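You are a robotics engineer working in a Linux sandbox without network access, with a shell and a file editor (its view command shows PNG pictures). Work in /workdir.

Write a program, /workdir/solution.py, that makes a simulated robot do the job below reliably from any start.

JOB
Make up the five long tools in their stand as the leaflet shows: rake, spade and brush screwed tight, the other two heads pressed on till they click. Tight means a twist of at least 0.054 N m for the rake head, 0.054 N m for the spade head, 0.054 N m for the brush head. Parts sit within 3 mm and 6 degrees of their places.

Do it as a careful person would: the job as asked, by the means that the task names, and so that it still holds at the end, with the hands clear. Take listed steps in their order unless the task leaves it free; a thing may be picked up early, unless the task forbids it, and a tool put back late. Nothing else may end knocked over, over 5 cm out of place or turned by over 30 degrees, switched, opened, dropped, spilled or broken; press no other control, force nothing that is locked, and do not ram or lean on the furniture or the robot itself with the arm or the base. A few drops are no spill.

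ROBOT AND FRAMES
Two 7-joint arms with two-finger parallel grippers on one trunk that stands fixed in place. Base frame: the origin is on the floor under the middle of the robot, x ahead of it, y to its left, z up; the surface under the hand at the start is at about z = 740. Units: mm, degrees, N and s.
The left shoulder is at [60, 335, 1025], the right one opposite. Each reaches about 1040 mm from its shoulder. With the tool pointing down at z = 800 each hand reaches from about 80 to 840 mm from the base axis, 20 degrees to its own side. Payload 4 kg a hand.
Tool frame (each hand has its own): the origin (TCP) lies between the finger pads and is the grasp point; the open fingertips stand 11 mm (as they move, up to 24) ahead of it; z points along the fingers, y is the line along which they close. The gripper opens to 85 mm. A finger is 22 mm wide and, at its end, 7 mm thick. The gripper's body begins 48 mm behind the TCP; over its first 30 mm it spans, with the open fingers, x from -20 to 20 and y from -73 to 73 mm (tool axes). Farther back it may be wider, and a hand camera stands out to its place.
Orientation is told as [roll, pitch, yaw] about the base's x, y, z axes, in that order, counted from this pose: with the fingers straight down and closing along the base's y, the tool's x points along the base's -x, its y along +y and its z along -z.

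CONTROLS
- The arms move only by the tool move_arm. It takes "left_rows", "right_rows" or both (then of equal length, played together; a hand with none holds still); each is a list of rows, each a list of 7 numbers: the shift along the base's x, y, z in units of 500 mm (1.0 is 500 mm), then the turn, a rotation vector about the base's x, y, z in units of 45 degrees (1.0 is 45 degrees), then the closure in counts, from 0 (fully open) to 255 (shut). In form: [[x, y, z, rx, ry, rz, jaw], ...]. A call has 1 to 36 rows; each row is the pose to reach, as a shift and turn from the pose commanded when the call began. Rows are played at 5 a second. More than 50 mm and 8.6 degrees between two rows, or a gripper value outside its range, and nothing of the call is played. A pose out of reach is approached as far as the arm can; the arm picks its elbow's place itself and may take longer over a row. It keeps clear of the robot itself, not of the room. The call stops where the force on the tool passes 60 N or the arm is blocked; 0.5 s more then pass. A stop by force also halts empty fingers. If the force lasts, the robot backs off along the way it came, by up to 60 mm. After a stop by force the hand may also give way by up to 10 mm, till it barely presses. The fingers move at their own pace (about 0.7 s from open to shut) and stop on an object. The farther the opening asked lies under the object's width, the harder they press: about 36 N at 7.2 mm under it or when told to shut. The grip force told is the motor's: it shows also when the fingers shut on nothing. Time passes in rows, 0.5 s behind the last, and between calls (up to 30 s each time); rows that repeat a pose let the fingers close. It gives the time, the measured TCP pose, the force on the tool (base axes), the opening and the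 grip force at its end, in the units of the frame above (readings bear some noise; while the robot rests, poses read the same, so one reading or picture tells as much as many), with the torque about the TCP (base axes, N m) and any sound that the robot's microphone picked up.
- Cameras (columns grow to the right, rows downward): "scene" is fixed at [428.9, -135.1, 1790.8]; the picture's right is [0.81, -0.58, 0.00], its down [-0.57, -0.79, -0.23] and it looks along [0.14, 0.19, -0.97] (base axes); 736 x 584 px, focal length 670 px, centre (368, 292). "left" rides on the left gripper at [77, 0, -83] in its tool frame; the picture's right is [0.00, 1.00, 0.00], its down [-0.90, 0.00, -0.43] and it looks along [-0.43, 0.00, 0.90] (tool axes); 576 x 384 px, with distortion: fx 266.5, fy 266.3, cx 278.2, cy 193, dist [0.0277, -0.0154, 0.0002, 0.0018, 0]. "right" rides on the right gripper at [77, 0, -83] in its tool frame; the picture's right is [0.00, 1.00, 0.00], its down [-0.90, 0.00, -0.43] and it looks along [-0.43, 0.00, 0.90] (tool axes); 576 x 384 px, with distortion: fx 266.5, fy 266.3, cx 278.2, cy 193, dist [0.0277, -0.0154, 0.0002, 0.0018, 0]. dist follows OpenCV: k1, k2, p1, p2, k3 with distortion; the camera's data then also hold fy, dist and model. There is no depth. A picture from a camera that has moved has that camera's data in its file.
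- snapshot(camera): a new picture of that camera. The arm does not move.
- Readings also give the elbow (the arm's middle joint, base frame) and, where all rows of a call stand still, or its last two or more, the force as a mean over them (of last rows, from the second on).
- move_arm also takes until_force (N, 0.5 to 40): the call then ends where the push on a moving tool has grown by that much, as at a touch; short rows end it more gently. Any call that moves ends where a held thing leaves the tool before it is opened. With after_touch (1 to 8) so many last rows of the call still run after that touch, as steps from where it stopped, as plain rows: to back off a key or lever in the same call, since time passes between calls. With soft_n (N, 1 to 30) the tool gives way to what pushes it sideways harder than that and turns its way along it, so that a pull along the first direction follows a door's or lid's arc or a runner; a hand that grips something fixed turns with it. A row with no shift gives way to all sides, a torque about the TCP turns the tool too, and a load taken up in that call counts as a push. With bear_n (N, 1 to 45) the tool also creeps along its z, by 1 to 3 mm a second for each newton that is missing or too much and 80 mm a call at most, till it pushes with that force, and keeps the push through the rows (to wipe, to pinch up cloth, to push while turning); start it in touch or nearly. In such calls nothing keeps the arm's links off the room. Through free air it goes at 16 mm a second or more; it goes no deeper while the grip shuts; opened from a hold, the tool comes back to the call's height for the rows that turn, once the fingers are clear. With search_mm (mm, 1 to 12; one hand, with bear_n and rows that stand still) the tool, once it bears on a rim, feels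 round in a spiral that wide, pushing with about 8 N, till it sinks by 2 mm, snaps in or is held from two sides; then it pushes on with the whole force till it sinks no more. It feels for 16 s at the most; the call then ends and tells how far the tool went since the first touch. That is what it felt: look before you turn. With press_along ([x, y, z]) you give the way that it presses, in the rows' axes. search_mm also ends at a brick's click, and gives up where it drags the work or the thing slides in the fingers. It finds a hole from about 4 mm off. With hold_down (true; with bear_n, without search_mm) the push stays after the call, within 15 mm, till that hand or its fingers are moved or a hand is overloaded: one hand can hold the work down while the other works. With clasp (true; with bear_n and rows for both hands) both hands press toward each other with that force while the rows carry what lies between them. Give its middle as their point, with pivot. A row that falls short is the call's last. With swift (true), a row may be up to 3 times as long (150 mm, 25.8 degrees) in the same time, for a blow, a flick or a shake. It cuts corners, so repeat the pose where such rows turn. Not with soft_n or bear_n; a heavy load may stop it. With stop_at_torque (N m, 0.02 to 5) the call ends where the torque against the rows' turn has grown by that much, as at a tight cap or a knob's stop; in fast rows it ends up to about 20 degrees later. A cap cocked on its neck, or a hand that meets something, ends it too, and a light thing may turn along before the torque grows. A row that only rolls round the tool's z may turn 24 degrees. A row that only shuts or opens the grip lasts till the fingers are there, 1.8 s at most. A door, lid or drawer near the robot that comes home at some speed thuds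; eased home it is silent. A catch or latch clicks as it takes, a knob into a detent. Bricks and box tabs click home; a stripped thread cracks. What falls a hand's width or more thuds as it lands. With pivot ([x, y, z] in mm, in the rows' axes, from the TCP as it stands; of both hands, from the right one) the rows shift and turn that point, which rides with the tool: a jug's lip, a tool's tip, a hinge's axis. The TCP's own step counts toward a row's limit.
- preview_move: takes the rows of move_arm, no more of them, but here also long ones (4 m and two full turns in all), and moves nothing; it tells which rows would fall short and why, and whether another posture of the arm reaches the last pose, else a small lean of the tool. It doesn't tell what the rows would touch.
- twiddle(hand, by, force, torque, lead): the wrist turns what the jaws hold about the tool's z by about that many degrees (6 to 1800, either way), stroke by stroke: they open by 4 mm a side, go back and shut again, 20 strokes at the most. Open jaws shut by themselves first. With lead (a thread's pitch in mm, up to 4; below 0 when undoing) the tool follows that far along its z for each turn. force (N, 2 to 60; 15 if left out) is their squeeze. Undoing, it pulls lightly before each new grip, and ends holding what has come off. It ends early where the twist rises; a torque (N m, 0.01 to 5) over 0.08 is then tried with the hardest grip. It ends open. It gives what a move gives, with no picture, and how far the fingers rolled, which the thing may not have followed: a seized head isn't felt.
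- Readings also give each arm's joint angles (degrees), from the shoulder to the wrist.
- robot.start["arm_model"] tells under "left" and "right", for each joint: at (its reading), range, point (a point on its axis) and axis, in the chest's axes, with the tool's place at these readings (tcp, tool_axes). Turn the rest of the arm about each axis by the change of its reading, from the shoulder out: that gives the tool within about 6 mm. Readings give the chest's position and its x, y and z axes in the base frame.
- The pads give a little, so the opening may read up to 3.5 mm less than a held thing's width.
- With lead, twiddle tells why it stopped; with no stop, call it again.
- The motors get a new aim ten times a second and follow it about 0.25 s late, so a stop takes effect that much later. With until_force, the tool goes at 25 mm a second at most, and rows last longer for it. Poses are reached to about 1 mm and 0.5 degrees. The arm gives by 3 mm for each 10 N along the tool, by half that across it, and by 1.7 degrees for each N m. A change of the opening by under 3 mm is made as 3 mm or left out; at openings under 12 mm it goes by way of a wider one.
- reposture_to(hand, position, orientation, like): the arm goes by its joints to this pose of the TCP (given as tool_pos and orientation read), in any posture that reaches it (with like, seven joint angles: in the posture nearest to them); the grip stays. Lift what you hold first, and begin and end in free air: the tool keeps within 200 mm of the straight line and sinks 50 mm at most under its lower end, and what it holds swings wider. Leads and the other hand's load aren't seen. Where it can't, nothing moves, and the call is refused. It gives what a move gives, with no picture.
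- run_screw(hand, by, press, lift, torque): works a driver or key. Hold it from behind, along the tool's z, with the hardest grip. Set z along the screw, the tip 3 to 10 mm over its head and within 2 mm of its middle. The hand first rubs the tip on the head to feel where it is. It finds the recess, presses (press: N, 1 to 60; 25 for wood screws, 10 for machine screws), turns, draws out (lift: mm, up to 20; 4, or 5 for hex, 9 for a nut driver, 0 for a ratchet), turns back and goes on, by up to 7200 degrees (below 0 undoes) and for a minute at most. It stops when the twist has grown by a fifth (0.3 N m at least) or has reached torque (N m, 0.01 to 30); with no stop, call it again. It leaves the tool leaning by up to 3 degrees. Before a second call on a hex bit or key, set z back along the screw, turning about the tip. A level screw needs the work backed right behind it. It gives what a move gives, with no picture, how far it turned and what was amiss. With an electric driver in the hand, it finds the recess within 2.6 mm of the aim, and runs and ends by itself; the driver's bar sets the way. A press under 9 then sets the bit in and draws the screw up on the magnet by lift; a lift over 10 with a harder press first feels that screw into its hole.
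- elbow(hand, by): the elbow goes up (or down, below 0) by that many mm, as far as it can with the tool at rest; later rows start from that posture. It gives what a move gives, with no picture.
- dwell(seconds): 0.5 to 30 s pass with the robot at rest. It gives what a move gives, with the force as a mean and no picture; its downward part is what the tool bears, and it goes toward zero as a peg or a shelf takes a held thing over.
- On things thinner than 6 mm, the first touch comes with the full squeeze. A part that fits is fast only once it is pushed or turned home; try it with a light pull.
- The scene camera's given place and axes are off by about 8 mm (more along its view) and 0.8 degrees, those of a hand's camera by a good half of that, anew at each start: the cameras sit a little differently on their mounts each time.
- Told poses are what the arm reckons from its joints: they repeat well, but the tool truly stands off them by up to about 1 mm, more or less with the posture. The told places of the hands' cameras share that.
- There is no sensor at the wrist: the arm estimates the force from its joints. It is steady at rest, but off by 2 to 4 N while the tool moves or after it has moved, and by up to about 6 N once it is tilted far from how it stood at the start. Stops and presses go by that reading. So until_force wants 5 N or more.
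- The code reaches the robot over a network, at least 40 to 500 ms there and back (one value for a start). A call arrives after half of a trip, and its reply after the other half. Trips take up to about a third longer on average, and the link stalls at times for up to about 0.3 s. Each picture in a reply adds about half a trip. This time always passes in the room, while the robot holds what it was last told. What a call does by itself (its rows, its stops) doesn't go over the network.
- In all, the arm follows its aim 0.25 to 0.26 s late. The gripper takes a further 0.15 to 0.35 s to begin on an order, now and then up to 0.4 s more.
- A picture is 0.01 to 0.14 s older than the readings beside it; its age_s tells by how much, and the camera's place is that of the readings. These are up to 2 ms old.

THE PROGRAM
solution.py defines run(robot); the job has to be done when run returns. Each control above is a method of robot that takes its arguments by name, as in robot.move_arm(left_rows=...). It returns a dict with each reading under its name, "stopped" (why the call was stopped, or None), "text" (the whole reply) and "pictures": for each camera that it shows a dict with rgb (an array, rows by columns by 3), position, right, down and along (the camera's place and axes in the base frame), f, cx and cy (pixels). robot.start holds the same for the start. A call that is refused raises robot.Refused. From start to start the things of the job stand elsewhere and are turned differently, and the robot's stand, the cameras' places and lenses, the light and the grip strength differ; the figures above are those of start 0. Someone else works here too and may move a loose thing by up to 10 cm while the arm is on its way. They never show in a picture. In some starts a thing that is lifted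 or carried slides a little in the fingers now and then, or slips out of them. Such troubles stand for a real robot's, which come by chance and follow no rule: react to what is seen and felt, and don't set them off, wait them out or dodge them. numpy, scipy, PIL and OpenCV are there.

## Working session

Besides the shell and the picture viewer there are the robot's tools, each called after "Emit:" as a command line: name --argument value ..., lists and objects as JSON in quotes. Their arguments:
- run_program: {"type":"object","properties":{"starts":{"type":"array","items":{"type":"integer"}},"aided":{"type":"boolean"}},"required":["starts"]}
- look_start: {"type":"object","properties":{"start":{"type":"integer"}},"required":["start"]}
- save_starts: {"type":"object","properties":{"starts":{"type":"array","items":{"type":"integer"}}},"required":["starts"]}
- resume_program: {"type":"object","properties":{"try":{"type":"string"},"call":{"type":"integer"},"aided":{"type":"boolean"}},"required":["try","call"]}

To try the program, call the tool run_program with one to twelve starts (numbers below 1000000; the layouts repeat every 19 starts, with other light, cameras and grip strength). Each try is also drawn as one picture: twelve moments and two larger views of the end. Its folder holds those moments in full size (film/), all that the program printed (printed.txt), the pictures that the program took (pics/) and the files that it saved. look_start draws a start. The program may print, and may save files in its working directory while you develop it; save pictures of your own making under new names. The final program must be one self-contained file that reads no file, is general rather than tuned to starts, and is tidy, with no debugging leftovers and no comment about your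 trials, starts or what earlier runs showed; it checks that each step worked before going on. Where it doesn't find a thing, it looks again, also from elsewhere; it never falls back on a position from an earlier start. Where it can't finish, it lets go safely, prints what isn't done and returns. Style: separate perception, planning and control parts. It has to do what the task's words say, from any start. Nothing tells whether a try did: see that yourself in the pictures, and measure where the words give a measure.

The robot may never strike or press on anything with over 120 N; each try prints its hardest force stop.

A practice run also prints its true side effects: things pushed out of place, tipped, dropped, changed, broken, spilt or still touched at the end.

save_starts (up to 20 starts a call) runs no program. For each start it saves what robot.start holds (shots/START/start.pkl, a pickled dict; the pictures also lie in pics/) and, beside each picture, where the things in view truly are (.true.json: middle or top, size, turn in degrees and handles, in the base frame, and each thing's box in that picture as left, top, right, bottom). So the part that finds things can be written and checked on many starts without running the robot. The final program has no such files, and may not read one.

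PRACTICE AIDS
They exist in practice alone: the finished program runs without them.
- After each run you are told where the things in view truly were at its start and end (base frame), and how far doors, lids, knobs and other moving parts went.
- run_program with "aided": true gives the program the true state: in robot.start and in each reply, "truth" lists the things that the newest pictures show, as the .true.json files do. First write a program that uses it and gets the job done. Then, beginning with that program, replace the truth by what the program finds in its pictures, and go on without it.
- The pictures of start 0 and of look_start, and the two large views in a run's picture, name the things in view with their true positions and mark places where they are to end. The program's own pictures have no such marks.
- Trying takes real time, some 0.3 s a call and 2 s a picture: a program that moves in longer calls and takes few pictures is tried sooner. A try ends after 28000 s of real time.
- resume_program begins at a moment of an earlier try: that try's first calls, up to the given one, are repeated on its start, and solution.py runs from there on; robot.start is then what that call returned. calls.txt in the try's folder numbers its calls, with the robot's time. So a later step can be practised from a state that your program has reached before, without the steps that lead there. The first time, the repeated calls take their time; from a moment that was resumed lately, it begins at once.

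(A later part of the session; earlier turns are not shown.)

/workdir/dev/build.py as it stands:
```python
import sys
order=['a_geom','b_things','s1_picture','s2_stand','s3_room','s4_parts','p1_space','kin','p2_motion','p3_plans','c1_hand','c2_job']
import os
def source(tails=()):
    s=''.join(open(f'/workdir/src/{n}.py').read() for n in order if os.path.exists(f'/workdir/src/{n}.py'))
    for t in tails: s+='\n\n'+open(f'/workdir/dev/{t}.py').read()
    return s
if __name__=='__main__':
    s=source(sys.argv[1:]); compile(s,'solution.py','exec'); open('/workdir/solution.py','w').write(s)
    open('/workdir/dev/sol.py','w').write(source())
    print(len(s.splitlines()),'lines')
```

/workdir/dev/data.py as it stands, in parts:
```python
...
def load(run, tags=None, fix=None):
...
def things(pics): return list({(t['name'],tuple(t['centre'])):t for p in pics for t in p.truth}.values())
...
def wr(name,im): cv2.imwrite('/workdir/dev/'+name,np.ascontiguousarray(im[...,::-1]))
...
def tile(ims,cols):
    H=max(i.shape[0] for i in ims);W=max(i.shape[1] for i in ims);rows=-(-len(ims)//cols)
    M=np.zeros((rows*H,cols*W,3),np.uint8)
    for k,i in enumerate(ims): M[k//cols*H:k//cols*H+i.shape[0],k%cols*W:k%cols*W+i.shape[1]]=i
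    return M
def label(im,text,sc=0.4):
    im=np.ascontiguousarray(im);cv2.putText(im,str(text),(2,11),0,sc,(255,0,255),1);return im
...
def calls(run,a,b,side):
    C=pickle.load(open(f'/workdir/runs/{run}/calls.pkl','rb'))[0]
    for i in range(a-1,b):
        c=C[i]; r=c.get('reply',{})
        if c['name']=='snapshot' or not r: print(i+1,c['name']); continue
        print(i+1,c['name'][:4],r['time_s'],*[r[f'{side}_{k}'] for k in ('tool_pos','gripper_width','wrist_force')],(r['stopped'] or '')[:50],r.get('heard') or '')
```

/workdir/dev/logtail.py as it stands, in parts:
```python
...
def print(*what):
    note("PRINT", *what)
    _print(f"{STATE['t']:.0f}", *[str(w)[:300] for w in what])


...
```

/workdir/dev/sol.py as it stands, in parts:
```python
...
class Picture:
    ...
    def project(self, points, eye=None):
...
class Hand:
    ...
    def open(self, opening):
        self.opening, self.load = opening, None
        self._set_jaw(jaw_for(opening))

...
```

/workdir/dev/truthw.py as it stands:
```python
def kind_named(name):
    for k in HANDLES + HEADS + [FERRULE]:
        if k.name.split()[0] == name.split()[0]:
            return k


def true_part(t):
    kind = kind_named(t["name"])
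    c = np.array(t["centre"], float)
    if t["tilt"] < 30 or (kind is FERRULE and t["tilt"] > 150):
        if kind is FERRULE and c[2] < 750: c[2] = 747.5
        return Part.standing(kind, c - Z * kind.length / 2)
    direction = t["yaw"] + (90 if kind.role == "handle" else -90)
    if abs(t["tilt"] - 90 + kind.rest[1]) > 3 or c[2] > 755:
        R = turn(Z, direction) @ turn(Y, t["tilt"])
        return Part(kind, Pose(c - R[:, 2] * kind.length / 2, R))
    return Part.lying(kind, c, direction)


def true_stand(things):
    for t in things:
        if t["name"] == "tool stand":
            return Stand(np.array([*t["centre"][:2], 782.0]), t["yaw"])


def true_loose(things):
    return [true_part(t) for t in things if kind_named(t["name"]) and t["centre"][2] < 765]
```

```bash
cd /workdir; cat dev/m2.txt; for s in 6 10; do echo "== $s"; sed -e 's/\[ */[/g; s/  */ /g' runs/025_start$s/trace.txt | cut -c1-200 | head -75 ; done
```

```text
  cannot move tamper [ 794. -103.  751.] -20 stand [712.  35. 782.] -90.0 local [138.  82. -31.] fits_later False 0 (array([902., 105.]), 0.0, 220.0) -285.0
4 15 sim 1413 cpu 21 wip:l DOWN red:r yel:l gre:r blu:r whi:r fer:r fer:r46 fer:r fer:r fer:r rak:r scr:r55 spa:r scr:r55 bru:r scr:r55 wip:l !no hand can get at the tamper. !no hand can get at the tamper. !no hand can get at the tamper. !no hand can get at the tamper. !no hand can get at the tamper. !no hand can get at the tamper. !no hand can get 
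  cannot move tamper [ 836. -208.  751.] -47 stand [642. -45. 782.] -91.0 local [160. 197. -31.] fits_later False 0 (array([832.,  25.]), 0.0, 220.0) -365.0
9 15 sim 1394 cpu 19 red:r yel:r gre:r blu:r whi:l fer:l33 fer:l fer:l fer:l fer:l rak:r scr:r70 spa:r scr:r55 bru:r scr:r55 wip:r-5 !no hand can get at the tamper. !no hand can get at the tamper. !no hand can get at the tamper. !no hand can get at the tamper. !no hand can get at the tamper. !no hand can get at the tamper. !no hand can get at the ta
  cannot move wiper [772. -10. 748.] -56 stand [686.  85. 782.] -91.0 local [ 93.  88. -34.] fits_later False 0 (array([876., 155.]), 0.0, 220.0) -235.0
12 15 sim 1417 cpu 22 red:r yel:l gre:l blu:l whi:l fer:l33 fer:l fer:l fer:l fer:l rak:l scr:l80 spa:r scr:r55 bru:r scr:r55 tam:r !no hand can get at the wiper. !no hand can get at the wiper. !no hand can get at the wiper. !no hand can get at the wiper. !no hand can get at the wiper. !no hand can get at the wiper. !no hand can get at the wiper. !no
== 6
[0s c0 p0] survey 
[52s c29 p6] find_limits front 415.0 wall 681.0 border -194.0 leaflet [887. 130.] (np.float64(-1.5), 220.0)
[71s c40 p9] calibrate 6 pics fix [-3.6 -2.2 -1.9 0.3 0.1 0. ] err [2.1 -0. ] z 782.3 yaw 0.0
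[109s c58 p12] calibrate 6 pics fix [-0.2 -0.5 -0.4 0.2 0.3 -0.1] err [1.6 1.2] z 783.0 yaw 0.1
[109s c58 p12] find_limits front 419.0 wall 675.0 border -190.0 leaflet [889. 130.] (np.float64(-1.5), 220.0)
[109s c58 p12] find_parts 15/15 red:0.56 yel:0.53 gre:0.57 blu:0.61 whi:0.57 fer:0.68 fer:0.68 fer:0.66 fer:0.66 fer:0.65 rak:0.55 spa:0.56 bru:0.69 tam:0.58 wip:0.61
[109s c58 p12] make_up blue handle 3 cpu 7
[109s c58 p12] pick blue handle [569. 198. 748.] left [0.0, -12.0, 0.0, 6.0] 
[124s c64 p13] refit_loose q 0.59 moved [-0.5 0.4 0. ] err [2. 0.8 -0. ] tilt 90
[132s c71 p14] refit_held q 0.61 moved [0.4 -1.2 0.8] 0.9deg w 15.8 err [1.9 1.6 0.6] tilt 90
[132s c71 p14] fit blue handle 3 
[143s c77 p15] refit_held q 0.60 moved [0.9 -0.2 0.3] 0.1deg w 15.8 err [0.8 0.1 1. ] tilt 16
[143s c77 p15] refit_stand err [2. -0.3] z 782.1 yaw 0.1
[149s c81 p15] sink -> free of 20.0 at 8.0 N: tcp [702.38980836 100.56079087 837.00203589] f [0.6 1.9 -0.8] w 15.8 base z 767.7
[150s c82 p15] sink -> free of 19.7 at 10.0 N: tcp [702.18980836 100.86079087 820.70203589] f [-4.5 1.7 5.5] w 15.8 base z 751.5
[159s c88 p16] refit_stand err [1.9 -0.2] z 782.0 yaw 0.1
[159s c88 p16] refit_seated q 0.49 h 0.6 true err [2. -0.4 0. ] tilt 0
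[159s c88 p16] make_up white handle 4 cpu 7
[159s c88 p16] pick white handle [547. 151. 748.] left [0.0, -12.0, 0.0, 6.0] 
[170s c94 p17] refit_loose q 0.61 moved [-0.8 0.5 0. ] err [1.2 1.1 0. ] tilt 90
[180s c102 p17] make_up yellow handle 1 cpu 8
[180s c102 p17] pick yellow handle [530. 275. 748.] left [0.0, -12.0, 0.0, 6.0] 
[183s c105 p18] refit_loose q 0.64 moved [0.5 1.1 0. ] err [1.9 1.7 0. ] tilt 90
[189s c109 p18] pick tamper [539. -58. 751.] left [0.0, -12.0, 0.0, 6.0] 
[200s c115 p19] refit_loose q 0.45 moved [-0.9 -1.8 0. ] err [0.9 -0.8 -1.4] tilt 83
[209s c122 p20] refit_held q 0.56 moved [-0. -1.5 -0. ] 0.0deg w 13.9 err [-0.5 -1.5 -1.7] tilt 83
[223s c128 p20] heard thud
[239s c137 p21] DROP tamper u 0.82 from [110. -41. 207.] -> [('white t', [-87.0, -145.0, 8.0], 90), ('tamper ', [83.0, 40.0, 53.0], 83)]
[239s c137 p21] pick brush [535. 3. 747.] left [0.0, -12.0, 0.0, 6.0] 
[248s c142 p22] refit_loose q 0.64 moved [0.4 -0.4 0. ] err [2.1 -1.2 0.1] tilt 89
[256s c149 p23] refit_held q 0.59 moved [0.4 -0.6 0.3] 0.0deg w 13.9 err [2.7 -0.3 -0.1] tilt 90
[276s c160 p24] DROP brush u 0.39 from [37. -108. 92.] -> []
[276s c160 p24] pick ferrule [619. 335. 748.] left [60.0, 38.0, 0.0, 7.0] 
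[286s c165 p25] refit_loose q 0.56 moved [-0.5 -0.3 0. ] err [1. 0.1 0.5] tilt 0
[296s c175 p26] refit_held q 0.79 moved [-0.1 -1.5 -0.1] 0.0deg w 15.8 err [0.4 0.6 0.5] tilt 0
[301s c177 p26] heard thud
[315s c185 p27] DROP ferrule u 0.54 from [-56. -69. 120.] -> [('ferrule', [-55.0, -72.0, 7.0], 0)]
[315s c185 p27] pick spade [649. -36. 745.] left [0.0, -5.0, 0.0, 6.0] 
[322s c190 p28] refit_loose q 0.49 moved [-0.1 0.7 0. ] err [0.7 1.3 -0.2] tilt 99
[330s c197 p29] refit_held q 0.66 moved [0.2 -0.4 0.1] 0.0deg w 13.5 err [0.5 1.1 -0.6] tilt 99
[348s c205 p29] heard thud
[362s c212 p30] DROP spade u 0.90 from [56. -8. 212.] -> [('spade h', [90.0, -4.0, 55.0], 77)]
[362s c212 p30] pick rake [702. -221. 745.] right [0.0, -12.0, 0.0, 6.0] 
[373s c219 p31] refit_loose q 0.67 moved [-1.1 -0.5 0. ] err [0.4 -1.3 0.1] tilt 101
[383s c228 p32] refit_held q 0.59 moved [-0.1 0.2 -0.1] 0.0deg w 13.9 err [0.2 -1.9 -1.3] tilt 99
[400s c236 p32] mishap the right arm found no way
[401s c237 p32] pick green handle [547. 50. 748.] right [0.0, -12.0, 0.0, 6.0] 
[412s c243 p33] refit_loose q 0.57 moved [-0.1 -0.6 0. ] err [1.6 -0.3 0. ] tilt 90
[421s c251 p34] refit_held q 0.63 moved [-0.2 0.6 1.1] 0.7deg w 15.8 err [1.8 0.1 0.6] tilt 90
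[427s c254 p34] heard thud
[435s c260 p35] DROP green handle u 0.43 from [106. -260. 97.] -> [('green t', [134.0, -436.0, -706.0], 70), ('rake he', [-188.0, -56.0, 5.0], 101)]
[435s c260 p35] pick red handle [535. 99. 748.] right [0.0, -12.0, 0.0, 6.0] 
[442s c265 p36] refit_loose q 0.61 moved [-0.1 1. 0. ] err [1.8 0.9 0. ] tilt 90
[450s c272 p37] refit_held q 0.61 moved [0.3 0.2 2. ] 0.8deg w 15.8 err [1.6 0.5 0.1] tilt 90
[472s c283 p37] mishap the right arm found no way
[540s c330 p49] PRINT end, cpu 14, 49 pictures
== 10
[0s c0 p0] survey 
[56s c31 p6] find_limits front 421.0 wall 663.0 border -192.0 leaflet [885. 126.] (np.float64(-4.5), 220.0)
[75s c42 p9] calibrate 6 pics fix [-1. 2.5 -1.4 -0.1 -0. -0.3] err [-0.7 -0.4] z 780.9 yaw 0.0
[113s c60 p12] calibrate 6 pics fix [-3.1 2.9 -5.8 -0.2 -0.4 -0.2] err [-0.3 1.2] z 781.8 yaw 0.1
[113s c60 p12] find_limits front 417.0 wall 677.0 border -190.0 leaflet [883. 130.] (np.float64(-4.5), 220.0)
[113s c60 p12] find_parts 14/15 red:0.61 yel:0.58 gre:0.59 blu:0.60 whi:0.61 fer:0.61 fer:0.60 fer:0.57 fer:0.57 rak:0.58 spa:0.68 bru:0.68 tam:0.66 wip:0.66
[154s c84 p18] find_parts 14/15 red:0.58 yel:0.58 gre:0.50 blu:0.58 whi:0.67 fer:0.57 fer:0.56 fer:0.56 fer:0.52 rak:0.56 spa:0.64 bru:0.68 tam:0.64 wip:0.68
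[197s c109 p24] find_parts 15/15 red:0.64 yel:0.58 gre:0.52 blu:0.61 whi:0.71 fer:0.56 fer:0.42 fer:0.53 fer:0.56 fer:0.54 rak:0.56 spa:0.64 bru:0.69 tam:0.65 wip:0.67
[209s c113 p25] find_parts 14/15 red:0.59 yel:0.59 gre:0.52 blu:0.58 whi:0.61 fer:0.58 fer:0.56 fer:0.56 fer:0.54 rak:0.56 spa:0.64 bru:0.69 tam:0.65 wip:0.67
[209s c113 p25] make_up red handle 0 cpu 24
[209s c113 p25] pick red handle [539. 96. 748.] right [0.0, -12.0, 0.0, 6.0] 
[230s c120 p26] refit_loose q 0.66 moved [-1. 0.9 0. ] err [-1.6 0.4 0. ] tilt 90
[238s c127 p27] refit_held q 0.64 moved [0.2 1.2 0.3] 0.8deg w 16.0 err [-1.2 -0.1 0.6] tilt 90
[238s c127 p27] fit red handle 0 
[253s c134 p28] refit_held q 0.63 moved [-0.3 -0.3 -1.2] 0.1deg w 16.0 err [-1.5 -0. -0.3] tilt 16
[253s c134 p28] refit_stand err [-0.8 0.4] z 781.9 yaw 0.0
[259s c138 p28] sink -> free of 20.0 at 8.0 N: tcp [685.16936361 263.5052019 837.49857693] f [2. 0. 0.5] w 16.0 base z 767.4
[261s c139 p28] sink -> free of 19.5 at 10.0 N: tcp [685.06936361 263.8052019 819.99857693] f [0.9 -1.6 3.5] w 16.0 base z 750.0
[268s c145 p29] refit_stand err [-0.8 0.5] z 782.0 yaw 0.0
[268s c145 p29] refit_seated q 0.50 h -0.1 true err [-0.7 0.6 -0. ] tilt 0
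[268s c145 p29] make_up green handle 2 cpu 25
[268s c145 p29] pick green handle [531. 51. 748.] right [0.0, -12.0, 0.0, 6.0] 
[285s c154 p30] refit_loose q 0.59 moved [-3.5 -1.2 0. ] err [-1.5 0.7 0. ] tilt 90
[293s c161 p31] refit_held q 0.62 moved [0.8 1.4 0.4] 0.7deg w 16.0 err [-1.5 0.3 0.5] tilt 90
[293s c161 p31] fit green handle 2 
[302s c166 p32] refit_held q 0.62 moved [-0.5 -0.4 -1.1] 0.1deg w 16.0 err [-0.6 -0.3 -0.1] tilt 16
[302s c166 p32] refit_stand err [-0.5 0.2] z 782.1 yaw 0.0
[308s c170 p32] sink -> free of 20.0 at 8.0 N: tcp [686.86936361 154.2052019 838.39857693] f [1.6 -0.2 2. ] w 16.0 base z 768.6
[309s c171 p32] sink -> free of 20.5 at 10.0 N: tcp [686.96936361 154.2052019 819.69857693] f [0.2 -1. 4.2] w 16.0 base z 750.0
[317s c177 p33] refit_stand err [-0.6 0.6] z 781.7 yaw 0.0
[317s c177 p33] refit_seated q 0.49 h -0.5 true err [-0.6 -0.2 -0.3] tilt 0
[317s c177 p33] make_up yellow handle 1 cpu 26
[317s c177 p33] pick yellow handle [544. 250. 748.] left [0.0, -12.0, 0.0, 6.0] 
[332s c185 p34] refit_loose q 0.62 moved [-0.1 0.3 0. ] err [-0.9 -0.2 0. ] tilt 90
[340s c192 p35] refit_held q 0.61 moved [0.8 0.1 -0.3] 0.9deg w 16.0 err [-0.5 -0.4 1.1] tilt 90
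[340s c192 p35] fit yellow handle 1 
[352s c198 p36] refit_held q 0.55 moved [0.5 -0.1 -0. ] 0.1deg w 16.0 err [-1.4 -0.5 0.8] tilt 16
[352s c198 p36] refit_stand err [-0.7 0.5] z 781.6 yaw 0.1
[358s c202 p36] sink -> free of 20.0 at 8.0 N: tcp [685.03063639 208.1947981 836.35112229] f [0.7 -3.3 3.1] w 16.0 base z 767.4
[360s c203 p36] sink -> free of 19.8 at 10.0 N: tcp [684.93063639 208.0947981 819.45112229] f [-1.7 -3. 6.1] w 16.0 base z 750.6
[368s c209 p37] refit_stand err [-0.7 0.7] z 781.9 yaw 0.1
[368s c209 p37] refit_seated q 0.43 h 0.2 true err [-0.8 0.9 -0.1] tilt 0
[368s c209 p37] pick rake [654. -78. 745.] right [0.0, -5.0, 0.0, 6.0] 
[385s c217 p38] refit_loose q 0.68 moved [-0.8 -0.2 0. ] err [-1.8 0.1 0.1] tilt 101
[393s c224 p39] refit_held q 0.61 moved [-0.9 0.8 -0.5] 0.0deg w 13.5 err [-2.7 0. -0.7] tilt 99
[409s c234 p40] DROP rake u 0.43 from [172. -121. 64.] -> [('ferrule', [-155.0, -206.0, 7.0], 0), ('rake he', [188.0, -185.0, 10.0], 82)]
[409s c234 p40] pick tamper [664. -153. 751.] right [0.0, -12.0, 0.0, 6.0] 
[414s c238 p41] refit_loose q 0.64 moved [-0.5 0.4 0. ] err [-2. 0.9 -0.4] tilt 83
[422s c245 p42] refit_held q 0.55 moved [0.2 2. 0.1] 0.0deg w 14.0 err [-2.5 1.4 -1.2] tilt 83
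[428s c248 p42] heard thud
[442s c257 p43] DROP tamper u 0.23 from [111. -71. 102.] -> [('tamper ', [322.0, -177.0, 12.0], 83)]
[442s c257 p43] pick ferrule [544. 313. 748.] right [30.0, 38.0, 0.0, 7.0] 
[449s c262 p44] refit_loose q 0.64 moved [0.3 0.1 0. ] err [-1.2 0.3 0.5] tilt 0
[460s c271 p45] refit_held q 0.82 moved [0.1 0.5 0.1] 0.0deg w 16.0 err [-0.8 -0.2 0.2] tilt 0
[468s c276 p45] mishap the right arm found no way
[469s c277 p45] pick ferrule [699. 400. 748.] right [45.0, 54.0, 0.0, 7.0] 
[478s c282 p46] refit_loose q 0.68 moved [-0.6 0.1 0. ] err [-0.8 0.3 0.5] tilt 0
[486s c289 p47] refit_held q 0.69 moved [0.4 -0.3 0.3] 0.0deg w 15.5 err [-1.7 0.4 0.5] tilt 0
[498s c295 p47] mishap the right arm found no way
[498s c296 p47] pick brush [464. -156. 747.] right [0.0, -12.0, 0.0, 6.0] 
[507s c301 p48] refit_loose q 0.62 moved [-0.6 -0.1 0. ] err [-1.5 0.1 0.1] tilt 89
[515s c308 p49] refit_held q 0.68 moved [-0.5 0.8 -0.3] 0.0deg w 13.5 err [-1.4 0.1 0.5] tilt 89
[536s c319 p50] DROP brush u 0.31 from [129. -143. 77.] -> [('ferrule', [-138.0, -121.0, 7.0], 180), ('ferrule', [-141.0, -139.0, 7.0], 0), ('brush h', [128.0, -157.0, 20.0], 180)]
[536s c319 p50] pick blue handle [547. 192. 748.] left [0.0, -12.0, 0.0, 6.0] 
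[547s c326 p51] refit_loose q 0.55 moved [-0.6 0.4 0. ] err [-1.1 0.3 0. ] tilt 90
[556s c333 p52] refit_held q 0.58 moved [0.2 0.3 -0.9] 0.6deg w 16.0 err [-0.9 -1. 1.7] tilt 90
[580s c346 p53] DROP blue handle u 0.40 from [56. -86. 100.] -> [('blue to', [64.0, -51.0, 40.0], 65)]
[580s c346 p53] pick white handle [525. 139. 748.] left [0.0, -12.0, 0.0, 6.0] 
[585s c350 p54] refit_loose q 0.59 moved [-0.2 0.4 0. ] err [-0.9 0. 0. ] tilt 90
[594s c358 p55] refit_held q 0.57 moved [0.5 -0. 0.5] 0.9deg w 16.0 err [-0.7 -0.7 1. ] tilt 90
[608s c367 p56] DROP white handle u 0.12 from [45. -158. 68.] -> [('white t', [51.0, -149.0, 8.0], 90)]
[673s c412 p68] PRINT end, cpu 34, 68 pictures
```

```bash
cd /workdir; for s in 4 5 7 8 9 11; do echo "== $s"; sed -e 's/\[ */[/g; s/  */ /g' runs/025_start$s/trace.txt | cut -c1-200 | grep -E "find_parts|calibrate|STOP|refused|other post|PRINT" ; done; cat dev/data.py dev/v1.py
```

```text
== 4
[91s c42 p9] calibrate 6 pics fix [-3.5 -0.9 1.6 -0.4 -0.1 0.4] err [-1.3 -0.4] z 781.1 yaw -0.2
[135s c59 p12] calibrate 6 pics fix [-2.6 -2.2 -3.4 -0. -0.2 0. ] err [-1.8 0.7] z 780.5 yaw -0.3
[135s c59 p12] find_parts 15/15 red:0.63 yel:0.61 gre:0.66 blu:0.63 whi:0.64 fer:0.70 fer:0.70 fer:0.68 fer:0.67 fer:0.63 rak:0.62 spa:0.57 bru:0.73 tam:0.63 wip:0.64
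[757s c378 p57] PRINT end, cpu 17, 57 pictures
== 5
[74s c42 p9] calibrate 6 pics fix [4.7 1.9 2.8 -0.3 0.4 -0.2] err [0.8 0.7] z 780.6 yaw -0.5
[109s c58 p12] calibrate 6 pics fix [2.2 0.1 -1.1 -0. 0.2 -0.4] err [-0.9 -1.3] z 781.9 yaw -0.4
[109s c58 p12] find_parts 15/15 red:0.61 yel:0.64 gre:0.61 blu:0.64 whi:0.66 fer:0.75 fer:0.77 fer:0.75 fer:0.70 fer:0.72 rak:0.63 spa:0.57 bru:0.74 tam:0.55 wip:0.62
[334s c203 p29] refused reposture_to it found no way there; nothing moved
[334s c204 p29] refused reposture_to it found no way there; nothing moved
[543s c336 p51] PRINT end, cpu 14, 51 pictures
== 7
[80s c43 p9] calibrate none
[80s c43 p9] PRINT end, cpu 3, 9 pictures
== 8
[70s c40 p9] calibrate 6 pics fix [-1. -3.8 5.9 0. 0.1 0.5] err [0.5 -2.5] z 780.6 yaw -0.2
[110s c60 p12] calibrate 6 pics fix [-0.3 3.2 6.2 0.3 -0.6 0.3] err [-0.4 -0.4] z 782.6 yaw -0.2
[110s c60 p12] find_parts 15/15 red:0.62 yel:0.60 gre:0.58 blu:0.63 whi:0.63 fer:0.72 fer:0.73 fer:0.70 fer:0.67 fer:0.70 rak:0.58 spa:0.67 bru:0.70 tam:0.58 wip:0.61
[671s c390 p57] PRINT end, cpu 18, 57 pictures
== 9
[78s c44 p9] calibrate 6 pics fix [-0. 1.5 2. -0.7 0. -0. ] err [0.1 1.5] z 781.1 yaw -0.2
[111s c61 p12] calibrate 6 pics fix [-0.1 5.8 7.5 0.1 -0. 0.1] err [-0.4 0.5] z 782.0 yaw -0.3
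[111s c61 p12] find_parts 15/15 red:0.64 yel:0.63 gre:0.61 blu:0.65 whi:0.65 fer:0.72 fer:0.75 fer:0.70 fer:0.68 fer:0.64 rak:0.61 spa:0.61 bru:0.76 tam:0.64 wip:0.64
[322s c196 p29] refused reposture_to it found no way there; nothing moved
[333s c201 p29] refused reposture_to it found no way there; nothing moved
[333s c202 p29] refused reposture_to it found no way there; nothing moved
[341s c206 p29] refused reposture_to it found no way there; nothing moved
[596s c373 p55] PRINT end, cpu 16, 55 pictures
== 11
[78s c41 p9] calibrate 6 pics fix [1.5 3. -11.3 -0.5 -0.1 0.2] err [0.8 1.3] z 781.3 yaw 0.1
[118s c58 p12] calibrate 6 pics fix [0.8 4.4 -6. -0. -0.1 0.1] err [-0. 0.6] z 781.8 yaw 0.1
[118s c58 p12] find_parts 14/15 red:0.58 gre:0.56 blu:0.62 whi:0.59 fer:0.69 fer:0.65 fer:0.62 fer:0.58 fer:0.51 rak:0.53 spa:0.61 bru:0.71 tam:0.55 wip:0.61
[162s c82 p18] find_parts 15/15 red:0.57 yel:0.42 gre:0.60 blu:0.60 whi:0.65 fer:0.62 fer:0.64 fer:0.71 fer:0.47 fer:0.65 rak:0.56 spa:0.57 bru:0.73 tam:0.60 wip:0.59
[172s c86 p19] find_parts 15/15 red:0.59 yel:0.55 gre:0.57 blu:0.63 whi:0.67 fer:0.64 fer:0.64 fer:0.73 fer:0.65 fer:0.51 rak:0.56 spa:0.57 bru:0.73 tam:0.60 wip:0.59
[335s c185 p31] refused reposture_to it found no way there; nothing moved
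[350s c190 p31] refused reposture_to it found no way there; nothing moved
[350s c191 p31] refused reposture_to it found no way there; nothing moved
[364s c196 p31] refused reposture_to it found no way there; nothing moved
[591s c329 p53] PRINT end, cpu 26, 53 pictures
from sol import *
import sol, pickle, glob, os, sys, time
exec(open('/workdir/dev/truthw.py').read())
def undump(d):
    return None if d is None else Part([k for k in HANDLES+HEADS+[FERRULE] if k.name==d[0]][0], Pose(d[1], d[2]))
def load(run, tags=None, fix=None):
    L=pickle.load(open(f'{run}/log.pkl','rb'))
    files=[f for f in sorted(glob.glob(f'{run}/pics/*.png'),key=lambda f:int(os.path.basename(f).split('_')[0])) if not os.path.basename(f).startswith('000')]
    out=[]
    for i,(e,f) in enumerate(zip(L,files)):
        if 'data' not in e or (tags and e['tag'] not in tags): continue
        rgb=cv2.imread(f)[...,::-1]
        p=Picture(dict(e['data'],rgb=rgb),Pose(e['p'],e['R']),e['width'],np.r_[e['fix'] if fix is None else fix[e['side']],0,0,0][:9])
        p.e,p.truth,p.rgb,p.side,p.file,p.index=e,e['truth'],rgb,e['side'],f,i
        out.append(p)
    return out
def things(pics): return list({(t['name'],tuple(t['centre'])):t for p in pics for t in p.truth}.values())
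def rgb_of(tone): return (np.exp(tone)-16).clip(0,255).astype(np.uint8)
def wr(name,im): cv2.imwrite('/workdir/dev/'+name,np.ascontiguousarray(im[...,::-1]))
def patch(p,c,yaw,w,h,res):
    a=np.arange(-w/2,w/2,res);b=np.arange(-h/2,h/2,res)
    P=Pose(np.array(c,float),turn(Z,yaw)).world(np.stack(np.broadcast_arrays(a[None,:],-b[:,None],0.0),-1))
    t,ok=p.sample(P);return rgb_of(t),ok
def tile(ims,cols):
    H=max(i.shape[0] for i in ims);W=max(i.shape[1] for i in ims);rows=-(-len(ims)//cols)
    M=np.zeros((rows*H,cols*W,3),np.uint8)
    for k,i in enumerate(ims): M[k//cols*H:k//cols*H+i.shape[0],k%cols*W:k%cols*W+i.shape[1]]=i
    return M
def label(im,text,sc=0.4):
    im=np.ascontiguousarray(im);cv2.putText(im,str(text),(2,11),0,sc,(255,0,255),1);return im
def world_of(p):
    e=p.e
    return World(*e['limits'],stand=None if e['stand'] is None else Stand(*e['stand']),loose=[undump(d) for d in e['loose']],fitted=set(e['fitted']))
def calls(run,a,b,side):
    C=pickle.load(open(f'/workdir/runs/{run}/calls.pkl','rb'))[0]
    for i in range(a-1,b):
        c=C[i]; r=c.get('reply',{})
        if c['name']=='snapshot' or not r: print(i+1,c['name']); continue
        print(i+1,c['name'][:4],r['time_s'],*[r[f'{side}_{k}'] for k in ('tool_pos','gripper_width','wrist_force')],(r['stopped'] or '')[:50],r.get('heard') or '')
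from data import *
run=sys.argv[1]; idx=list(map(int,sys.argv[2:]))
P=load('/workdir/runs/'+run)
wr('a.png',tile([label(P[i].rgb.copy(),f"{i} {P[i].e['tag']} {P[i].side}",0.5) for i in idx],2))
```

```bash
cd /workdir/dev; python build.py; cat > t21.py <<'EOF'
from data import *
np.set_printoptions(suppress=True,linewidth=200)
tot=0
for run in sorted(glob.glob('/workdir/runs/02[45]_*')):
    C,S,M=pickle.load(open(run+'/calls.pkl','rb'))
    last=None
    for i,c in enumerate(C):
        if c['name']=='reposture_to': tot+=1
        if 'refused' in c:
            s=c['args']['hand']
            print(run[-11:],i+1,s,np.round(last[s+'_tool_pos']),np.round(c['args']['position']),'\n     ',np.round(last[s+'_joint angles']),np.round(c['args']['like']), 'other',np.round(last[('left' if s=='right' else 'right')+'_tool_pos']), last[s+'_gripper_width'])
        elif c['name']!='snapshot': last=c['reply']
        if 'reply' in c and 'left the' in str(c['reply'].get('stopped')):
            print('SLIP',run[-11:],i+1,c['name'],c['reply']['time_s'],[x['name'][:4] for x in C[i-6:i]])
print(tot); print(M['left']['range'])
EOF
python t21.py
```

```text
1946 lines
SLIP /024_start0 614 move_arm 1085.8 ['dwel', 'snap', 'move', 'move', 'move', 'move']
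SLIP /024_start3 242 reposture_to 397.7 ['snap', 'repo', 'repo', 'repo', 'dwel', 'snap']
025_start11 185 left [794. 110. 920.] [607.  62. 880.] 
      [  2.  47. -11.  82. -67.  15.  85.] [ 24.  37. -16. 106. -96. -28.  76.] other [ 440. -318. 1169.] 15.7
025_start11 190 left [ 653.  -37. 1053.] [607.  62. 880.] 
      [ 17.  28. -11.  95. -62.  14.  47.] [ 24.  37. -16. 106. -96. -28.  76.] other [ 440. -318. 1169.] 15.7
025_start11 191 left [ 653.  -37. 1053.] [607.  62. 880.] 
      [ 17.  28. -11.  95. -62.  14.  47.] [  36.   35.    1.  106. -105.  -19.   80.] other [ 440. -318. 1169.] 15.7
025_start11 196 left [ 645.  -39. 1051.] [607.  62. 880.] 
      [ 23.  27.  -2.  95. -68.  19.  51.] [  36.   35.    1.  106. -105.  -19.   80.] other [ 440. -318. 1169.] 15.7
/025_start5 203 left [834. 247. 812.] [885.  26. 970.] 
      [ -5.  62.   1.  59. -46.  42.  80.] [ 19.  53.  -2.  66. -91.   0.  94.] other [ 441. -317. 1168.] 16.1
/025_start5 204 left [834. 247. 812.] [655. -75. 939.] 
      [ -5.  62.   1.  59. -46.  42.  80.] [  43.   44.   -4.   74. -136.  -41.  108.] other [ 441. -317. 1168.] 16.1
/025_start9 196 right [761. 216. 939.] [747. 198. 963.] 
      [ 28.  62.  -1.  52. -67.  32.  89.] [  38.   52.   -0.   69. -103.   -3.   94.] other [ 440.  318. 1170.] 15.6
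/025_start9 201 right [ 612.   28. 1218.] [ 716.  121. 1212.] 
      [ 16.  19.  -3.  76. -46.  49.  34.] [ 32.  28.  -2.  79. -94.   2.  70.] other [ 440.  318. 1170.] 15.6
/025_start9 202 right [ 612.   28. 1218.] [ 713.  126. 1207.] 
      [ 16.  19.  -3.  76. -46.  49.  34.] [ 27.  29. -10.  79. -88.  -0.  66.] other [ 440.  318. 1170.] 15.6
/025_start9 206 right [ 614.   29. 1212.] [ 712.  127. 1207.] 
      [ 12.  20.  -8.  76. -42.  48.  31.] [ 26.  29. -12.  79. -86.  -1.  65.] other [ 440.  318. 1170.] 15.6
2110
[[-175.0, 175.0], [-126.0, 126.0], [-175.0, 175.0], [2.0, 145.0], [-175.0, 175.0], [-117.0, 117.0], [-175.0, 175.0]]
```

```bash
cd /workdir/dev; python -c "
from data import *
calls('025_start6',94,112,'left')
print()
calls('025_start6',226,238,'right')
print()
calls('025_start10',269,296,'right')
"; cat d1.py
```

```text
94 snapshot
95 move 170.9 [554.5, 152.1, 856.7] 27.1 [-0.1, -1.1, 0.3]  
96 move 172.4 [541.3, 151.6, 798.0] 27.1 [1.4, 1.2, 0.4]  
97 move 173.1 [543.1, 151.6, 797.9] 27.1 [2.1, 0.8, 1.1]  
98 move 173.9 [542.0, 151.5, 798.2] 27.1 [0.7, 0.4, 0.4]  
99 move 175.9 [535.7, 152.4, 769.4] 27.1 [-0.9, -1.4, 0.6]  
100 move 177.3 [535.6, 151.9, 769.4] 0.0 [0.0, -1.6, 0.2]  
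101 move 178.6 [535.6, 151.9, 769.4] 28.1 [0.1, -1.5, 0.4]  
102 move 180.4 [554.6, 152.2, 857.2] 28.1 [-0.7, -0.2, -0.2]  
103 repo 181.9 [538.7, 274.6, 857.2] 28.1 [0.3, -0.8, 0.2]  
104 dwel 183.1 [538.7, 274.7, 857.0] 28.1 [-1.1, -0.5, 0.0]  
105 snapshot
106 move 184.1 [538.7, 276.2, 857.0] 28.1 [1.0, 0.0, -0.1]  
107 move 185.4 [526.5, 276.2, 797.7] 28.1 [1.1, -1.8, 0.5]  
108 move 187.8 [522.1, 277.1, 774.9] 28.1 [0.0, -2.0, 1.4] stopped in row 7 (left hand): the force on the too 
109 move 189.2 [538.9, 275.7, 856.7] 28.1 [-1.1, 0.7, -0.5]  
110 repo 192.3 [538.2, 164.8, 857.6] 28.1 [1.7, -1.1, 0.9]  
111 repo 195.2 [538.5, 55.1, 857.1] 28.1 [0.4, 1.5, -0.2]  
112 repo 198.0 [538.1, -55.3, 856.6] 28.1 [2.2, 0.1, 1.0]  

226 move 381.8 [700.1, -235.9, 813.6] 13.9 [-1.3, 0.2, -3.4]  
227 dwel 382.9 [700.3, -235.9, 813.7] 13.9 [-1.4, 0.2, -3.4]  
228 snapshot
229 repo 385.4 [561.0, -235.9, 874.9] 13.9 [0.4, 0.7, -2.7]  
230 repo 388.3 [643.2, 103.8, 862.9] 13.9 [-0.4, -1.6, -4.6]  
231 repo 391.5 [677.0, 254.3, 901.1] 13.9 [-0.1, 0.3, -4.8]  
232 repo 393.0 [667.3, 256.4, 893.1] 13.9 [-0.4, 1.6, -3.8]  
233 move 394.5 [667.5, 256.4, 893.4] 17.5 [-0.3, 1.7, -3.6]  
234 dwel 397.0 [667.5, 256.4, 893.4] 17.5 [-0.3, 1.6, -3.6]  
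235 move 398.4 [667.5, 256.4, 893.4] 49.5 [-0.3, 1.7, -3.5]  
236 move 400.2 [618.5, 236.8, 950.9] 49.5 [-0.4, 0.6, -6.1]  
237 move 400.9 [618.4, 236.8, 951.0] 49.5 [-0.4, 0.6, -5.9]  
238 repo 403.9 [590.1, 335.6, 929.8] 49.5 [-1.3, -0.4, -2.9]  

269 move 458.4 [539.5, 308.9, 811.5] 16.0 [-1.0, 0.0, 0.6]  
270 dwel 459.5 [539.1, 309.2, 811.3] 16.0 [-1.0, -0.1, 0.6]  
271 snapshot
272 repo 460.8 [551.4, 290.7, 818.9] 16.0 [-0.3, 0.3, 0.6]  
273 move 462.0 [551.8, 290.6, 817.9] 19.5 [-0.5, 0.5, 1.2]  
274 dwel 464.6 [551.8, 290.6, 817.9] 19.5 [-0.5, 0.5, 1.2]  
275 move 466.0 [551.8, 290.6, 817.9] 50.5 [-0.5, 0.5, 1.2]  
276 move 467.8 [518.5, 274.3, 895.8] 50.5 [-1.0, 0.8, 1.2]  
277 move 468.6 [518.8, 274.5, 895.4] 50.5 [-1.1, 0.9, 0.8]  
278 repo 472.9 [577.9, 306.0, 855.1] 50.5 [-1.8, 0.0, 2.0]  
279 repo 475.1 [638.0, 338.1, 816.6] 50.5 [-1.0, -0.4, 1.8]  
280 move 476.5 [637.7, 338.3, 816.7] 29.5 [-1.0, -0.4, 1.8]  
281 dwel 477.6 [637.7, 338.3, 816.7] 29.5 [-1.0, -0.3, 1.9]  
282 snapshot
283 move 478.6 [636.7, 338.8, 816.6] 29.5 [-0.9, -0.6, 1.2]  
284 move 480.1 [671.1, 372.8, 781.8] 29.5 [-0.1, -0.1, 1.7]  
285 move 482.1 [688.4, 389.5, 763.4] 29.5 [-1.1, 1.5, 1.5]  
286 move 483.3 [688.4, 389.6, 764.1] 15.5 [-0.9, 1.3, 0.8]  
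287 move 484.9 [688.9, 389.4, 809.5] 15.5 [-1.2, -0.4, 0.0]  
288 dwel 485.9 [688.6, 389.5, 808.6] 15.5 [-1.3, -0.4, 0.1]  
289 snapshot
290 repo 488.6 [642.7, 314.2, 832.9] 15.5 [-1.1, -0.1, 0.7]  
291 repo 490.6 [609.7, 278.5, 836.8] 15.5 [0.5, 0.6, -0.5]  
292 move 491.7 [609.7, 278.5, 836.7] 19.5 [0.4, 0.6, -0.3]  
293 dwel 494.3 [609.6, 278.5, 836.6] 19.5 [0.4, 0.5, -0.3]  
294 move 495.7 [609.6, 278.5, 836.6] 49.5 [0.4, 0.6, -0.2]  
295 move 497.5 [568.0, 259.5, 905.9] 49.5 [0.5, 0.2, 1.8]  
296 move 498.3 [567.8, 259.7, 905.6] 49.5 [0.5, 0.0, 1.7]  
import mock, sol, sys, traceback
from sol import *
t0=Crew.travel
def travel(self,hand,postures):
    postures=list(islice(postures,8))
    try: t0(self,hand,postures)
    except NoWay:
        other=self.other(hand)
        reach = Reach(hand.chain, obstacles(self.world) + arm_blocks(other.chain, other.q), hand.opening, hand.load)
        print('NOWAY',hand.side,[f.name for f in traceback.extract_stack()[-5:-1]],len(postures),'from',hand.q.round(),hand.pose.p.round(),'room',reach.room(hand.q).round(),'slack',hand.chain.slack(hand.q).round())
        for q in postures[:2]: print('    to',q.round(),hand.chain.forward(q)[0].round(),reach.room(q).round())
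        raise
Crew.travel=travel
for n in sys.argv[2:]: mock.go(int(n),int(sys.argv[1]))
```

```bash
cd /workdir/dev; cat > t22.py <<'EOF'
from data import *
np.set_printoptions(suppress=True,linewidth=200)
n=0
for run in sorted(glob.glob('/workdir/runs/02[345]_*')):
    if not os.path.exists(run+'/calls.pkl'): continue
    C=pickle.load(open(run+'/calls.pkl','rb'))[0]
    last=None
    for i,c in enumerate(C):
        if c['name']=='reposture_to' and last is not None and 'reply' in c:
            s=c['args']['hand']; a=np.array(last[s+'_joint angles']); b=np.array(c['args']['like']); g=np.array(c['reply'][s+'_joint angles'])
            if a[5]*b[5]<0 or abs(b[5])<12:
                n+=1
                if n<28: print(run[-9:],i+1,s[0],a.round().astype(int),b.round().astype(int),'got-like',np.abs(g-b).max().round(),last[s+'_gripper_width'], round(c['reply']['time_s']-last['time_s'],1))
        if 'reply' in c and c['name']!='snapshot': last=c['reply']
print(n)
EOF
python t22.py
```

```text
24_start0 34 r [ 17  43 -14  88   7  23 -39] [ 50  55   1  95 -30 -22 -22] got-like 0.0 85.1 3.1
24_start0 40 r [ 33  45   3 103 -65 -13  57] [ 10  42   0  95 -67  29 100] got-like 2.0 85.1 3.0
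24_start0 51 l [ 22  44 -14  86  13  20 -39] [ 22  45 -11 110   4 -23 -26] got-like 1.0 85.1 3.1
24_start0 55 l [ 52  56   1 112 -50 -59   9] [ 52  44  28  99 -66   7  55] got-like 3.0 85.1 4.7
24_start0 74 r [ 15  47  -7  73 -20  46  63] [-19  43 -41 118 -48  -2  74] got-like 7.0 14.0 3.3
24_start0 79 r [ -3  23 -35 139 -86 -24  64] [ -2  19 -23 117 -57  16  42] got-like 2.0 26.0 3.3
24_start0 95 l [ 24  41  -5  93 -16  34 -10] [ 25  33  -9 122 -19 -12  -8] got-like 1.0 16.1 3.2
24_start0 111 l [ 38  37   2 124 -39 -46  13] [ 17  29  -8 115 -21  -4   3] got-like 5.0 85.1 3.7
24_start0 112 l [ 16  29  -9 116 -25  -4   8] [ 18  34  -2  95 -16  37  -4] got-like 0.0 85.1 2.9
24_start0 125 l [ 18  36  -5 104 -19  28  -4] [ 26  32  -8 124 -25 -15  -4] got-like 3.0 16.1 3.0
24_start0 141 l [ 44  39   0 118 -50 -46  20] [ 14  35 -21 110 -26  -5   7] got-like 4.0 85.1 3.6
24_start0 142 l [ 13  35 -22 110 -29  -5  11] [ 26  42  -4  83 -23  42  -4] got-like 1.0 85.1 3.3
24_start0 155 l [ 28  46  -6  86 -22  35  -7] [ 24  42 -16 110 -26 -13   1] got-like 1.0 16.1 3.3
24_start0 170 l [ 51  41   1 111 -61 -44  27] [ 15  34 -20 112 -29 -10  10] got-like 0.0 85.1 3.3
24_start0 171 l [ 15  34 -20 113 -28 -10  10] [ 19  37  -4  93 -25  37   3] got-like 1.0 85.1 3.2
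24_start0 185 l [ 21  38  -4  95 -27  34   2] [ 22  39 -18 113 -29 -16   5] got-like 2.0 16.1 3.4
24_start0 200 l [ 56  44   1 103 -71 -44  36] [ 47  48   1  86 -50  -2  14] got-like 1.0 85.1 3.6
24_start0 201 l [ 48  48   2  86 -49  -2  13] [ 21  41  -6  87 -30  39  10] got-like 1.0 85.1 3.0
24_start0 214 l [ 22  45  -9  91 -28  30   6] [ 22  46 -24 109 -27 -22   7] got-like 2.0 16.1 3.5
24_start0 382 l [ 59  48   0  94 -80 -46  44] [ 40  35   0  87 -54   2  29] got-like 3.0 85.1 3.9
24_start0 396 r [ 12  40   0  98  -3  54 -12] [  6  34 -14 117 -32  11  19] got-like 1.0 14.0 3.6
24_start0 397 r [  6  34 -15 117 -32  11  19] [ 25  42 -18 122 -34 -36   6] got-like 2.0 14.0 3.2
24_start0 429 r [ 39  36   0 119 -37 -38   7] [ 17  28  -3 115 -26  11  10] got-like 1.0 14.0 3.3
24_start0 457 l [ 31  40   1  66  15  53 -37] [  6  32 -19 102  -6   5  -3] got-like 1.0 85.1 5.0
24_start0 458 l [  6  32 -19 102  -6   5  -3] [ 36  37   0 124 -38 -46  13] got-like 1.0 85.1 3.5
24_start0 466 l [ 43  35   0 103 -54 -26  14] [ 33  24   0 107 -18   4 -12] got-like 0.0 85.1 2.7
24_start0 703 r [  5  36 -11 107 -30  22  10] [ 17  40 -19 120 -30 -27   1] got-like 0.0 14.0 3.4
222
```

```bash
cd /workdir/dev; python -c "
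from data import *
np.set_printoptions(suppress=True,linewidth=200)
for run,a,b,s in (('025_start11',183,200,'left'),('025_start5',201,208,'left'),('025_start9',193,210,'right')):
    C=pickle.load(open(f'/workdir/runs/{run}/calls.pkl','rb'))[0]
    for i in range(a-1,b):
        c=C[i]
        if c['name']=='reposture_to': print(i+1,np.round(c['args']['position']),np.round(c['args']['orientation']),np.round(c['args']['like']),'REFUSED '+c['refused'] if 'refused' in c else np.round(c['reply'][s+'_joint angles']))
    print()
"; grep -E "pick ferrule" ../runs/025_start11/trace.txt ../runs/025_start9/trace.txt ../runs/025_start5/trace.txt | cut -c1-150
```

```text
183 [763. 350. 873.] [  0.  38. 120.] [-17.  57.  -1.  59. -42.  62.  96.] [-18.  57.  -2.  59. -41.  62.  96.]
184 [794. 110. 919.] [  6.  50. 152.] [  3.  47.  -9.  82. -69.  17.  86.] [  2.  47. -11.  82. -67.  15.  85.]
185 [607.  62. 880.] [ -0.  38. 176.] [ 24.  37. -16. 106. -96. -28.  76.] REFUSED it found no way there; nothing moved
186 [ 617.  214. 1045.] [ 20.  32. 152.] [-10.  25.  -6.  86. -37.  59.  55.] [ -9.  25.  -5.  86. -38.  59.  56.]
187 [ 440.  318. 1170.] [  -0.    0. -180.] [ 2.  9.  0. 73. -0. 97. -1.] [ 5.  9.  4. 74. -1. 97. -1.]
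188 [ 496.  233. 1073.] [ 26.  29. 162.] [-14.   9.  -3. 103. -41.  63.  54.] [-14.   9.  -2. 103. -41.  63.  54.]
189 [ 653.  -37. 1053.] [ 34.  45. 178.] [ 17.  27. -11.  95. -64.  14.  50.] [ 17.  28. -11.  95. -62.  14.  47.]
190 [607.  62. 880.] [ -0.  38. 176.] [ 24.  37. -16. 106. -96. -28.  76.] REFUSED it found no way there; nothing moved
191 [607.  62. 880.] [ -0.  38. 176.] [  36.   35.    1.  106. -105.  -19.   80.] REFUSED it found no way there; nothing moved
192 [ 546.  140. 1112.] [ 25.  28. 162.] [ -0.  13.  -5.  91. -35.  60.  34.] [  2.  13.  -2.  91. -36.  60.  34.]
193 [ 440.  318. 1170.] [  -0.    0. -180.] [ 2.  9.  0. 73. -0. 97. -1.] [ 3.  9.  2. 74. -1. 97. -1.]
194 [ 496.  233. 1073.] [ 27.  27. 162.] [ -9.  10.   3. 102. -41.  66.  54.] [-11.  10.   2. 102. -41.  65.  54.]
195 [ 645.  -39. 1052.] [ 34.  44. 177.] [ 24.  27.   1.  95. -70.  20.  53.] [ 23.  27.  -2.  95. -68.  19.  51.]
196 [607.  62. 880.] [ -0.  38. 176.] [  36.   35.    1.  106. -105.  -19.   80.] REFUSED it found no way there; nothing moved
197 [625.  11. 966.] [  22.   45. -179.] [ 14.  30. -23. 107. -63. -12.  48.] [ 14.  30. -23. 107. -66. -12.  50.]
198 [607.  62. 880.] [  0.  38. 176.] [ 14.  40. -32. 105. -91. -37.  74.] [ 15.  39. -30. 106. -91. -36.  74.]

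203 [885.  26. 970.] [ -3.  60. 155.] [ 19.  53.  -2.  66. -91.   0.  94.] REFUSED it found no way there; nothing moved
204 [655. -75. 939.] [  0.  38. 179.] [  43.   44.   -4.   74. -136.  -41.  108.] REFUSED it found no way there; nothing moved
205 [878. 118. 878.] [ -3.  51. 141.] [  7.  59.   1.  63. -66.  24.  85.] [  7.  59.   1.  64. -68.  24.  86.]

195 [762. 216. 939.] [   7.   59. -109.] [ 28.  62.  -1.  52. -68.  32.  89.] [ 28.  62.  -1.  52. -67.  32.  89.]
196 [747. 198. 963.] [ -12.   58. -158.] [  38.   52.   -0.   69. -103.   -3.   94.] REFUSED it found no way there; nothing moved
197 [ 655.   38. 1014.] [ -14.   45. -128.] [ 14.  38.  -5.  76. -49.  47.  70.] [ 14.  38.  -4.  76. -50.  47.  70.]
198 [ 547. -140. 1092.] [ -15.   20. -147.] [  8.  19.  -1.  80. -23.  71.  33.] [  8.  20.  -1.  80. -23.  71.  33.]
199 [ 440. -318. 1169.] [  0.   0. 180.] [ 2.  9.  0. 73. -0. 97. -1.] [ 3.  9.  1. 74. -0. 97. -1.]
200 [ 612.   28. 1218.] [ -35.   46. -163.] [ 17.  19.  -1.  76. -47.  50.  34.] [ 16.  19.  -3.  76. -46.  49.  34.]
201 [ 716.  121. 1212.] [-55.  59. 157.] [ 32.  28.  -2.  79. -94.   2.  70.] REFUSED it found no way there; nothing moved
202 [ 713.  126. 1207.] [-55.  58. 158.] [ 27.  29. -10.  79. -88.  -0.  66.] REFUSED it found no way there; nothing moved
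203 [ 526. -145. 1193.] [ -19.   22. -161.] [  7.  11.  -1.  74. -24.  78.  17.] [  8.  12.   0.  74. -24.  78.  17.]
204 [ 440. -318. 1169.] [  0.   0. 180.] [ 2.  9.  0. 73. -0. 97. -1.] [ 4.  9.  3. 74. -0. 97. -1.]
205 [ 614.   28. 1212.] [ -34.   45. -163.] [ 14.  19.  -6.  76. -43.  48.  32.] [ 12.  20.  -8.  76. -42.  48.  31.]
206 [ 712.  127. 1207.] [-56.  58. 158.] [ 26.  29. -12.  79. -86.  -1.  65.] REFUSED it found no way there; nothing moved
207 [ 602.   42. 1102.] [ -21.   26. -170.] [ 26.  27.  -4.  70. -12.  53. -10.] [ 27.  27.  -3.  71. -13.  53.  -9.]
208 [590.  55. 993.] [  -6.   23. -177.] [ 38.  34.  -3.  74.  14.  50. -43.] [ 38.  34.  -3.  74.  13.  50. -43.]
209 [577.  68. 883.] [ -0.  33. 179.] [ 49.  42.   0.  86.  43.  38. -81.] [ 50.  42.   1.  85.  42.  37. -80.]

../runs/025_start11/trace.txt:[237s c123 p23] pick ferrule [639. 352. 748.] right [15.0, 46.0, 0.0, 7.0] 
../runs/025_start11/trace.txt:[305s c167 p29] pick ferrule [766. 345. 748.] left [300.0, 38.0, 0.0, 7.0] 
../runs/025_start11/trace.txt:[385s c208 p32] pick ferrule [676. 411. 748.] left [60.0, 38.0, 0.0, 7.0] 
../runs/025_start9/trace.txt:[298s c180 p27] pick ferrule [729.  50. 748.] right [90.0, 33.0, 0.0, 7.0] 
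../runs/025_start9/trace.txt:[439s c267 p36] pick ferrule [661. 320. 748.] right [45.0, 38.0, 0.0, 7.0] 
../runs/025_start5/trace.txt:[313s c188 p27] pick ferrule [839. 245. 748.] left [315.0, 38.0, 0.0, 7.0] 
../runs/025_start5/trace.txt:[442s c267 p36] pick ferrule [675. 270. 748.] right [30.0, 38.0, 0.0, 7.0] 
```

```bash
cd /workdir/dev; python -c "
from data import *
for r in ('024_start1','024_start2','024_start3'):
    L=pickle.load(open(f'/workdir/runs/{r}/log.pkl','rb'))
    T={}
    for e in L:
        for t in e['truth']: T[t['name']]=t
    print(r,[(n[:5],t['yaw'],t['tilt'],t['centre'][2]) for n,t in T.items() if n.split()[0] in ('rake','spade','wiper','tool','brush','tamper')])
"; ls ../runs/024_start2; grep twist ../runs/024_start2/trace.txt | cut -c1-80
```

```text
024_start1 [('tool ', -93.0, 0, 761.0), ('rake ', 84.0, 0, 922.0), ('spade', 81.0, 0, 926.0), ('brush', -176.0, 0, 920.0), ('tampe', 179.0, 0, 921.0), ('wiper', 87.0, 0, 927.0)]
024_start2 [('tool ', -103.0, 0, 761.0), ('rake ', 80.0, 0, 922.0), ('spade', 80.0, 0, 926.0), ('brush', 174.0, 0, 920.0), ('tampe', 167.0, 0, 921.0), ('wiper', 77.0, 0, 923.0)]
024_start3 [('tool ', -101.0, 0, 761.0), ('rake ', 50.0, 101, 745.0), ('spade', -72.0, 99, 745.0), ('brush', -170.0, 89, 747.0), ('tampe', 157.0, 83, 752.0), ('wiper', 31.0, 90, 748.0)]
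calls.pkl
calls.txt
film
film.png
log.pkl
pics
printed.txt
solution.py
trace.txt
[640s c414 p56] twist rake 80.0 -0.001 22.3
[674s c422 p56] twist rake 400.0 -0.105 22.3
[706s c430 p56] twist rake 720.0 0.323 22.3
[717s c435 p56] twist rake 800.0 -0.009 22.3
[749s c443 p56] twist rake 1120.0 0.015 22.3
[781s c451 p56] twist rake 1440.0 0.028 22.3
[793s c456 p56] twist rake 1520.0 0.488 22.3
[805s c461 p56] twist rake 1600.0 0.061 22.3
[898s c528 p61] twist spade 50.0 -0.01 22.3
[940s c539 p61] twist spade 400.0 0.01 22.3
[982s c550 p61] twist spade 750.0 0.023 22.3
[1024s c561 p61] twist spade 1100.0 -0.014 22.3
[1066s c572 p61] twist spade 1450.0 -0.179 22.3
[1077s c577 p61] twist spade 1500.0 0.163 22.3
[1086s c582 p61] twist spade 1550.0 0.118 22.3
[1168s c631 p66] twist brush 55.0 -0.004 22.3
[1206s c641 p66] twist brush 385.0 -0.02 22.3
[1248s c652 p66] twist brush 770.0 -0.017 22.3
[1284s c662 p66] twist brush 1100.0 0.068 22.3
[1325s c673 p66] twist brush 1485.0 0.223 22.3
[1334s c678 p66] twist brush 1540.0 0.293 22.3
```

```bash
cd /workdir/dev; python -c "
from data import *
ims=[]
for s,i in ((4,-2),(6,-2),(8,-2),(11,-2)):
    P=load(f'/workdir/runs/025_start{s}')[-12:]
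    st=true_stand(things(P))
    p=min(P,key=lambda p:np.linalg.norm(p.project(st.top)-[280,170]))
    ims.append(label(p.rgb.copy(),f'{s} {p.index}',0.5))
wr('a.png',tile(ims,2))
"
```

```text
(no output)
```

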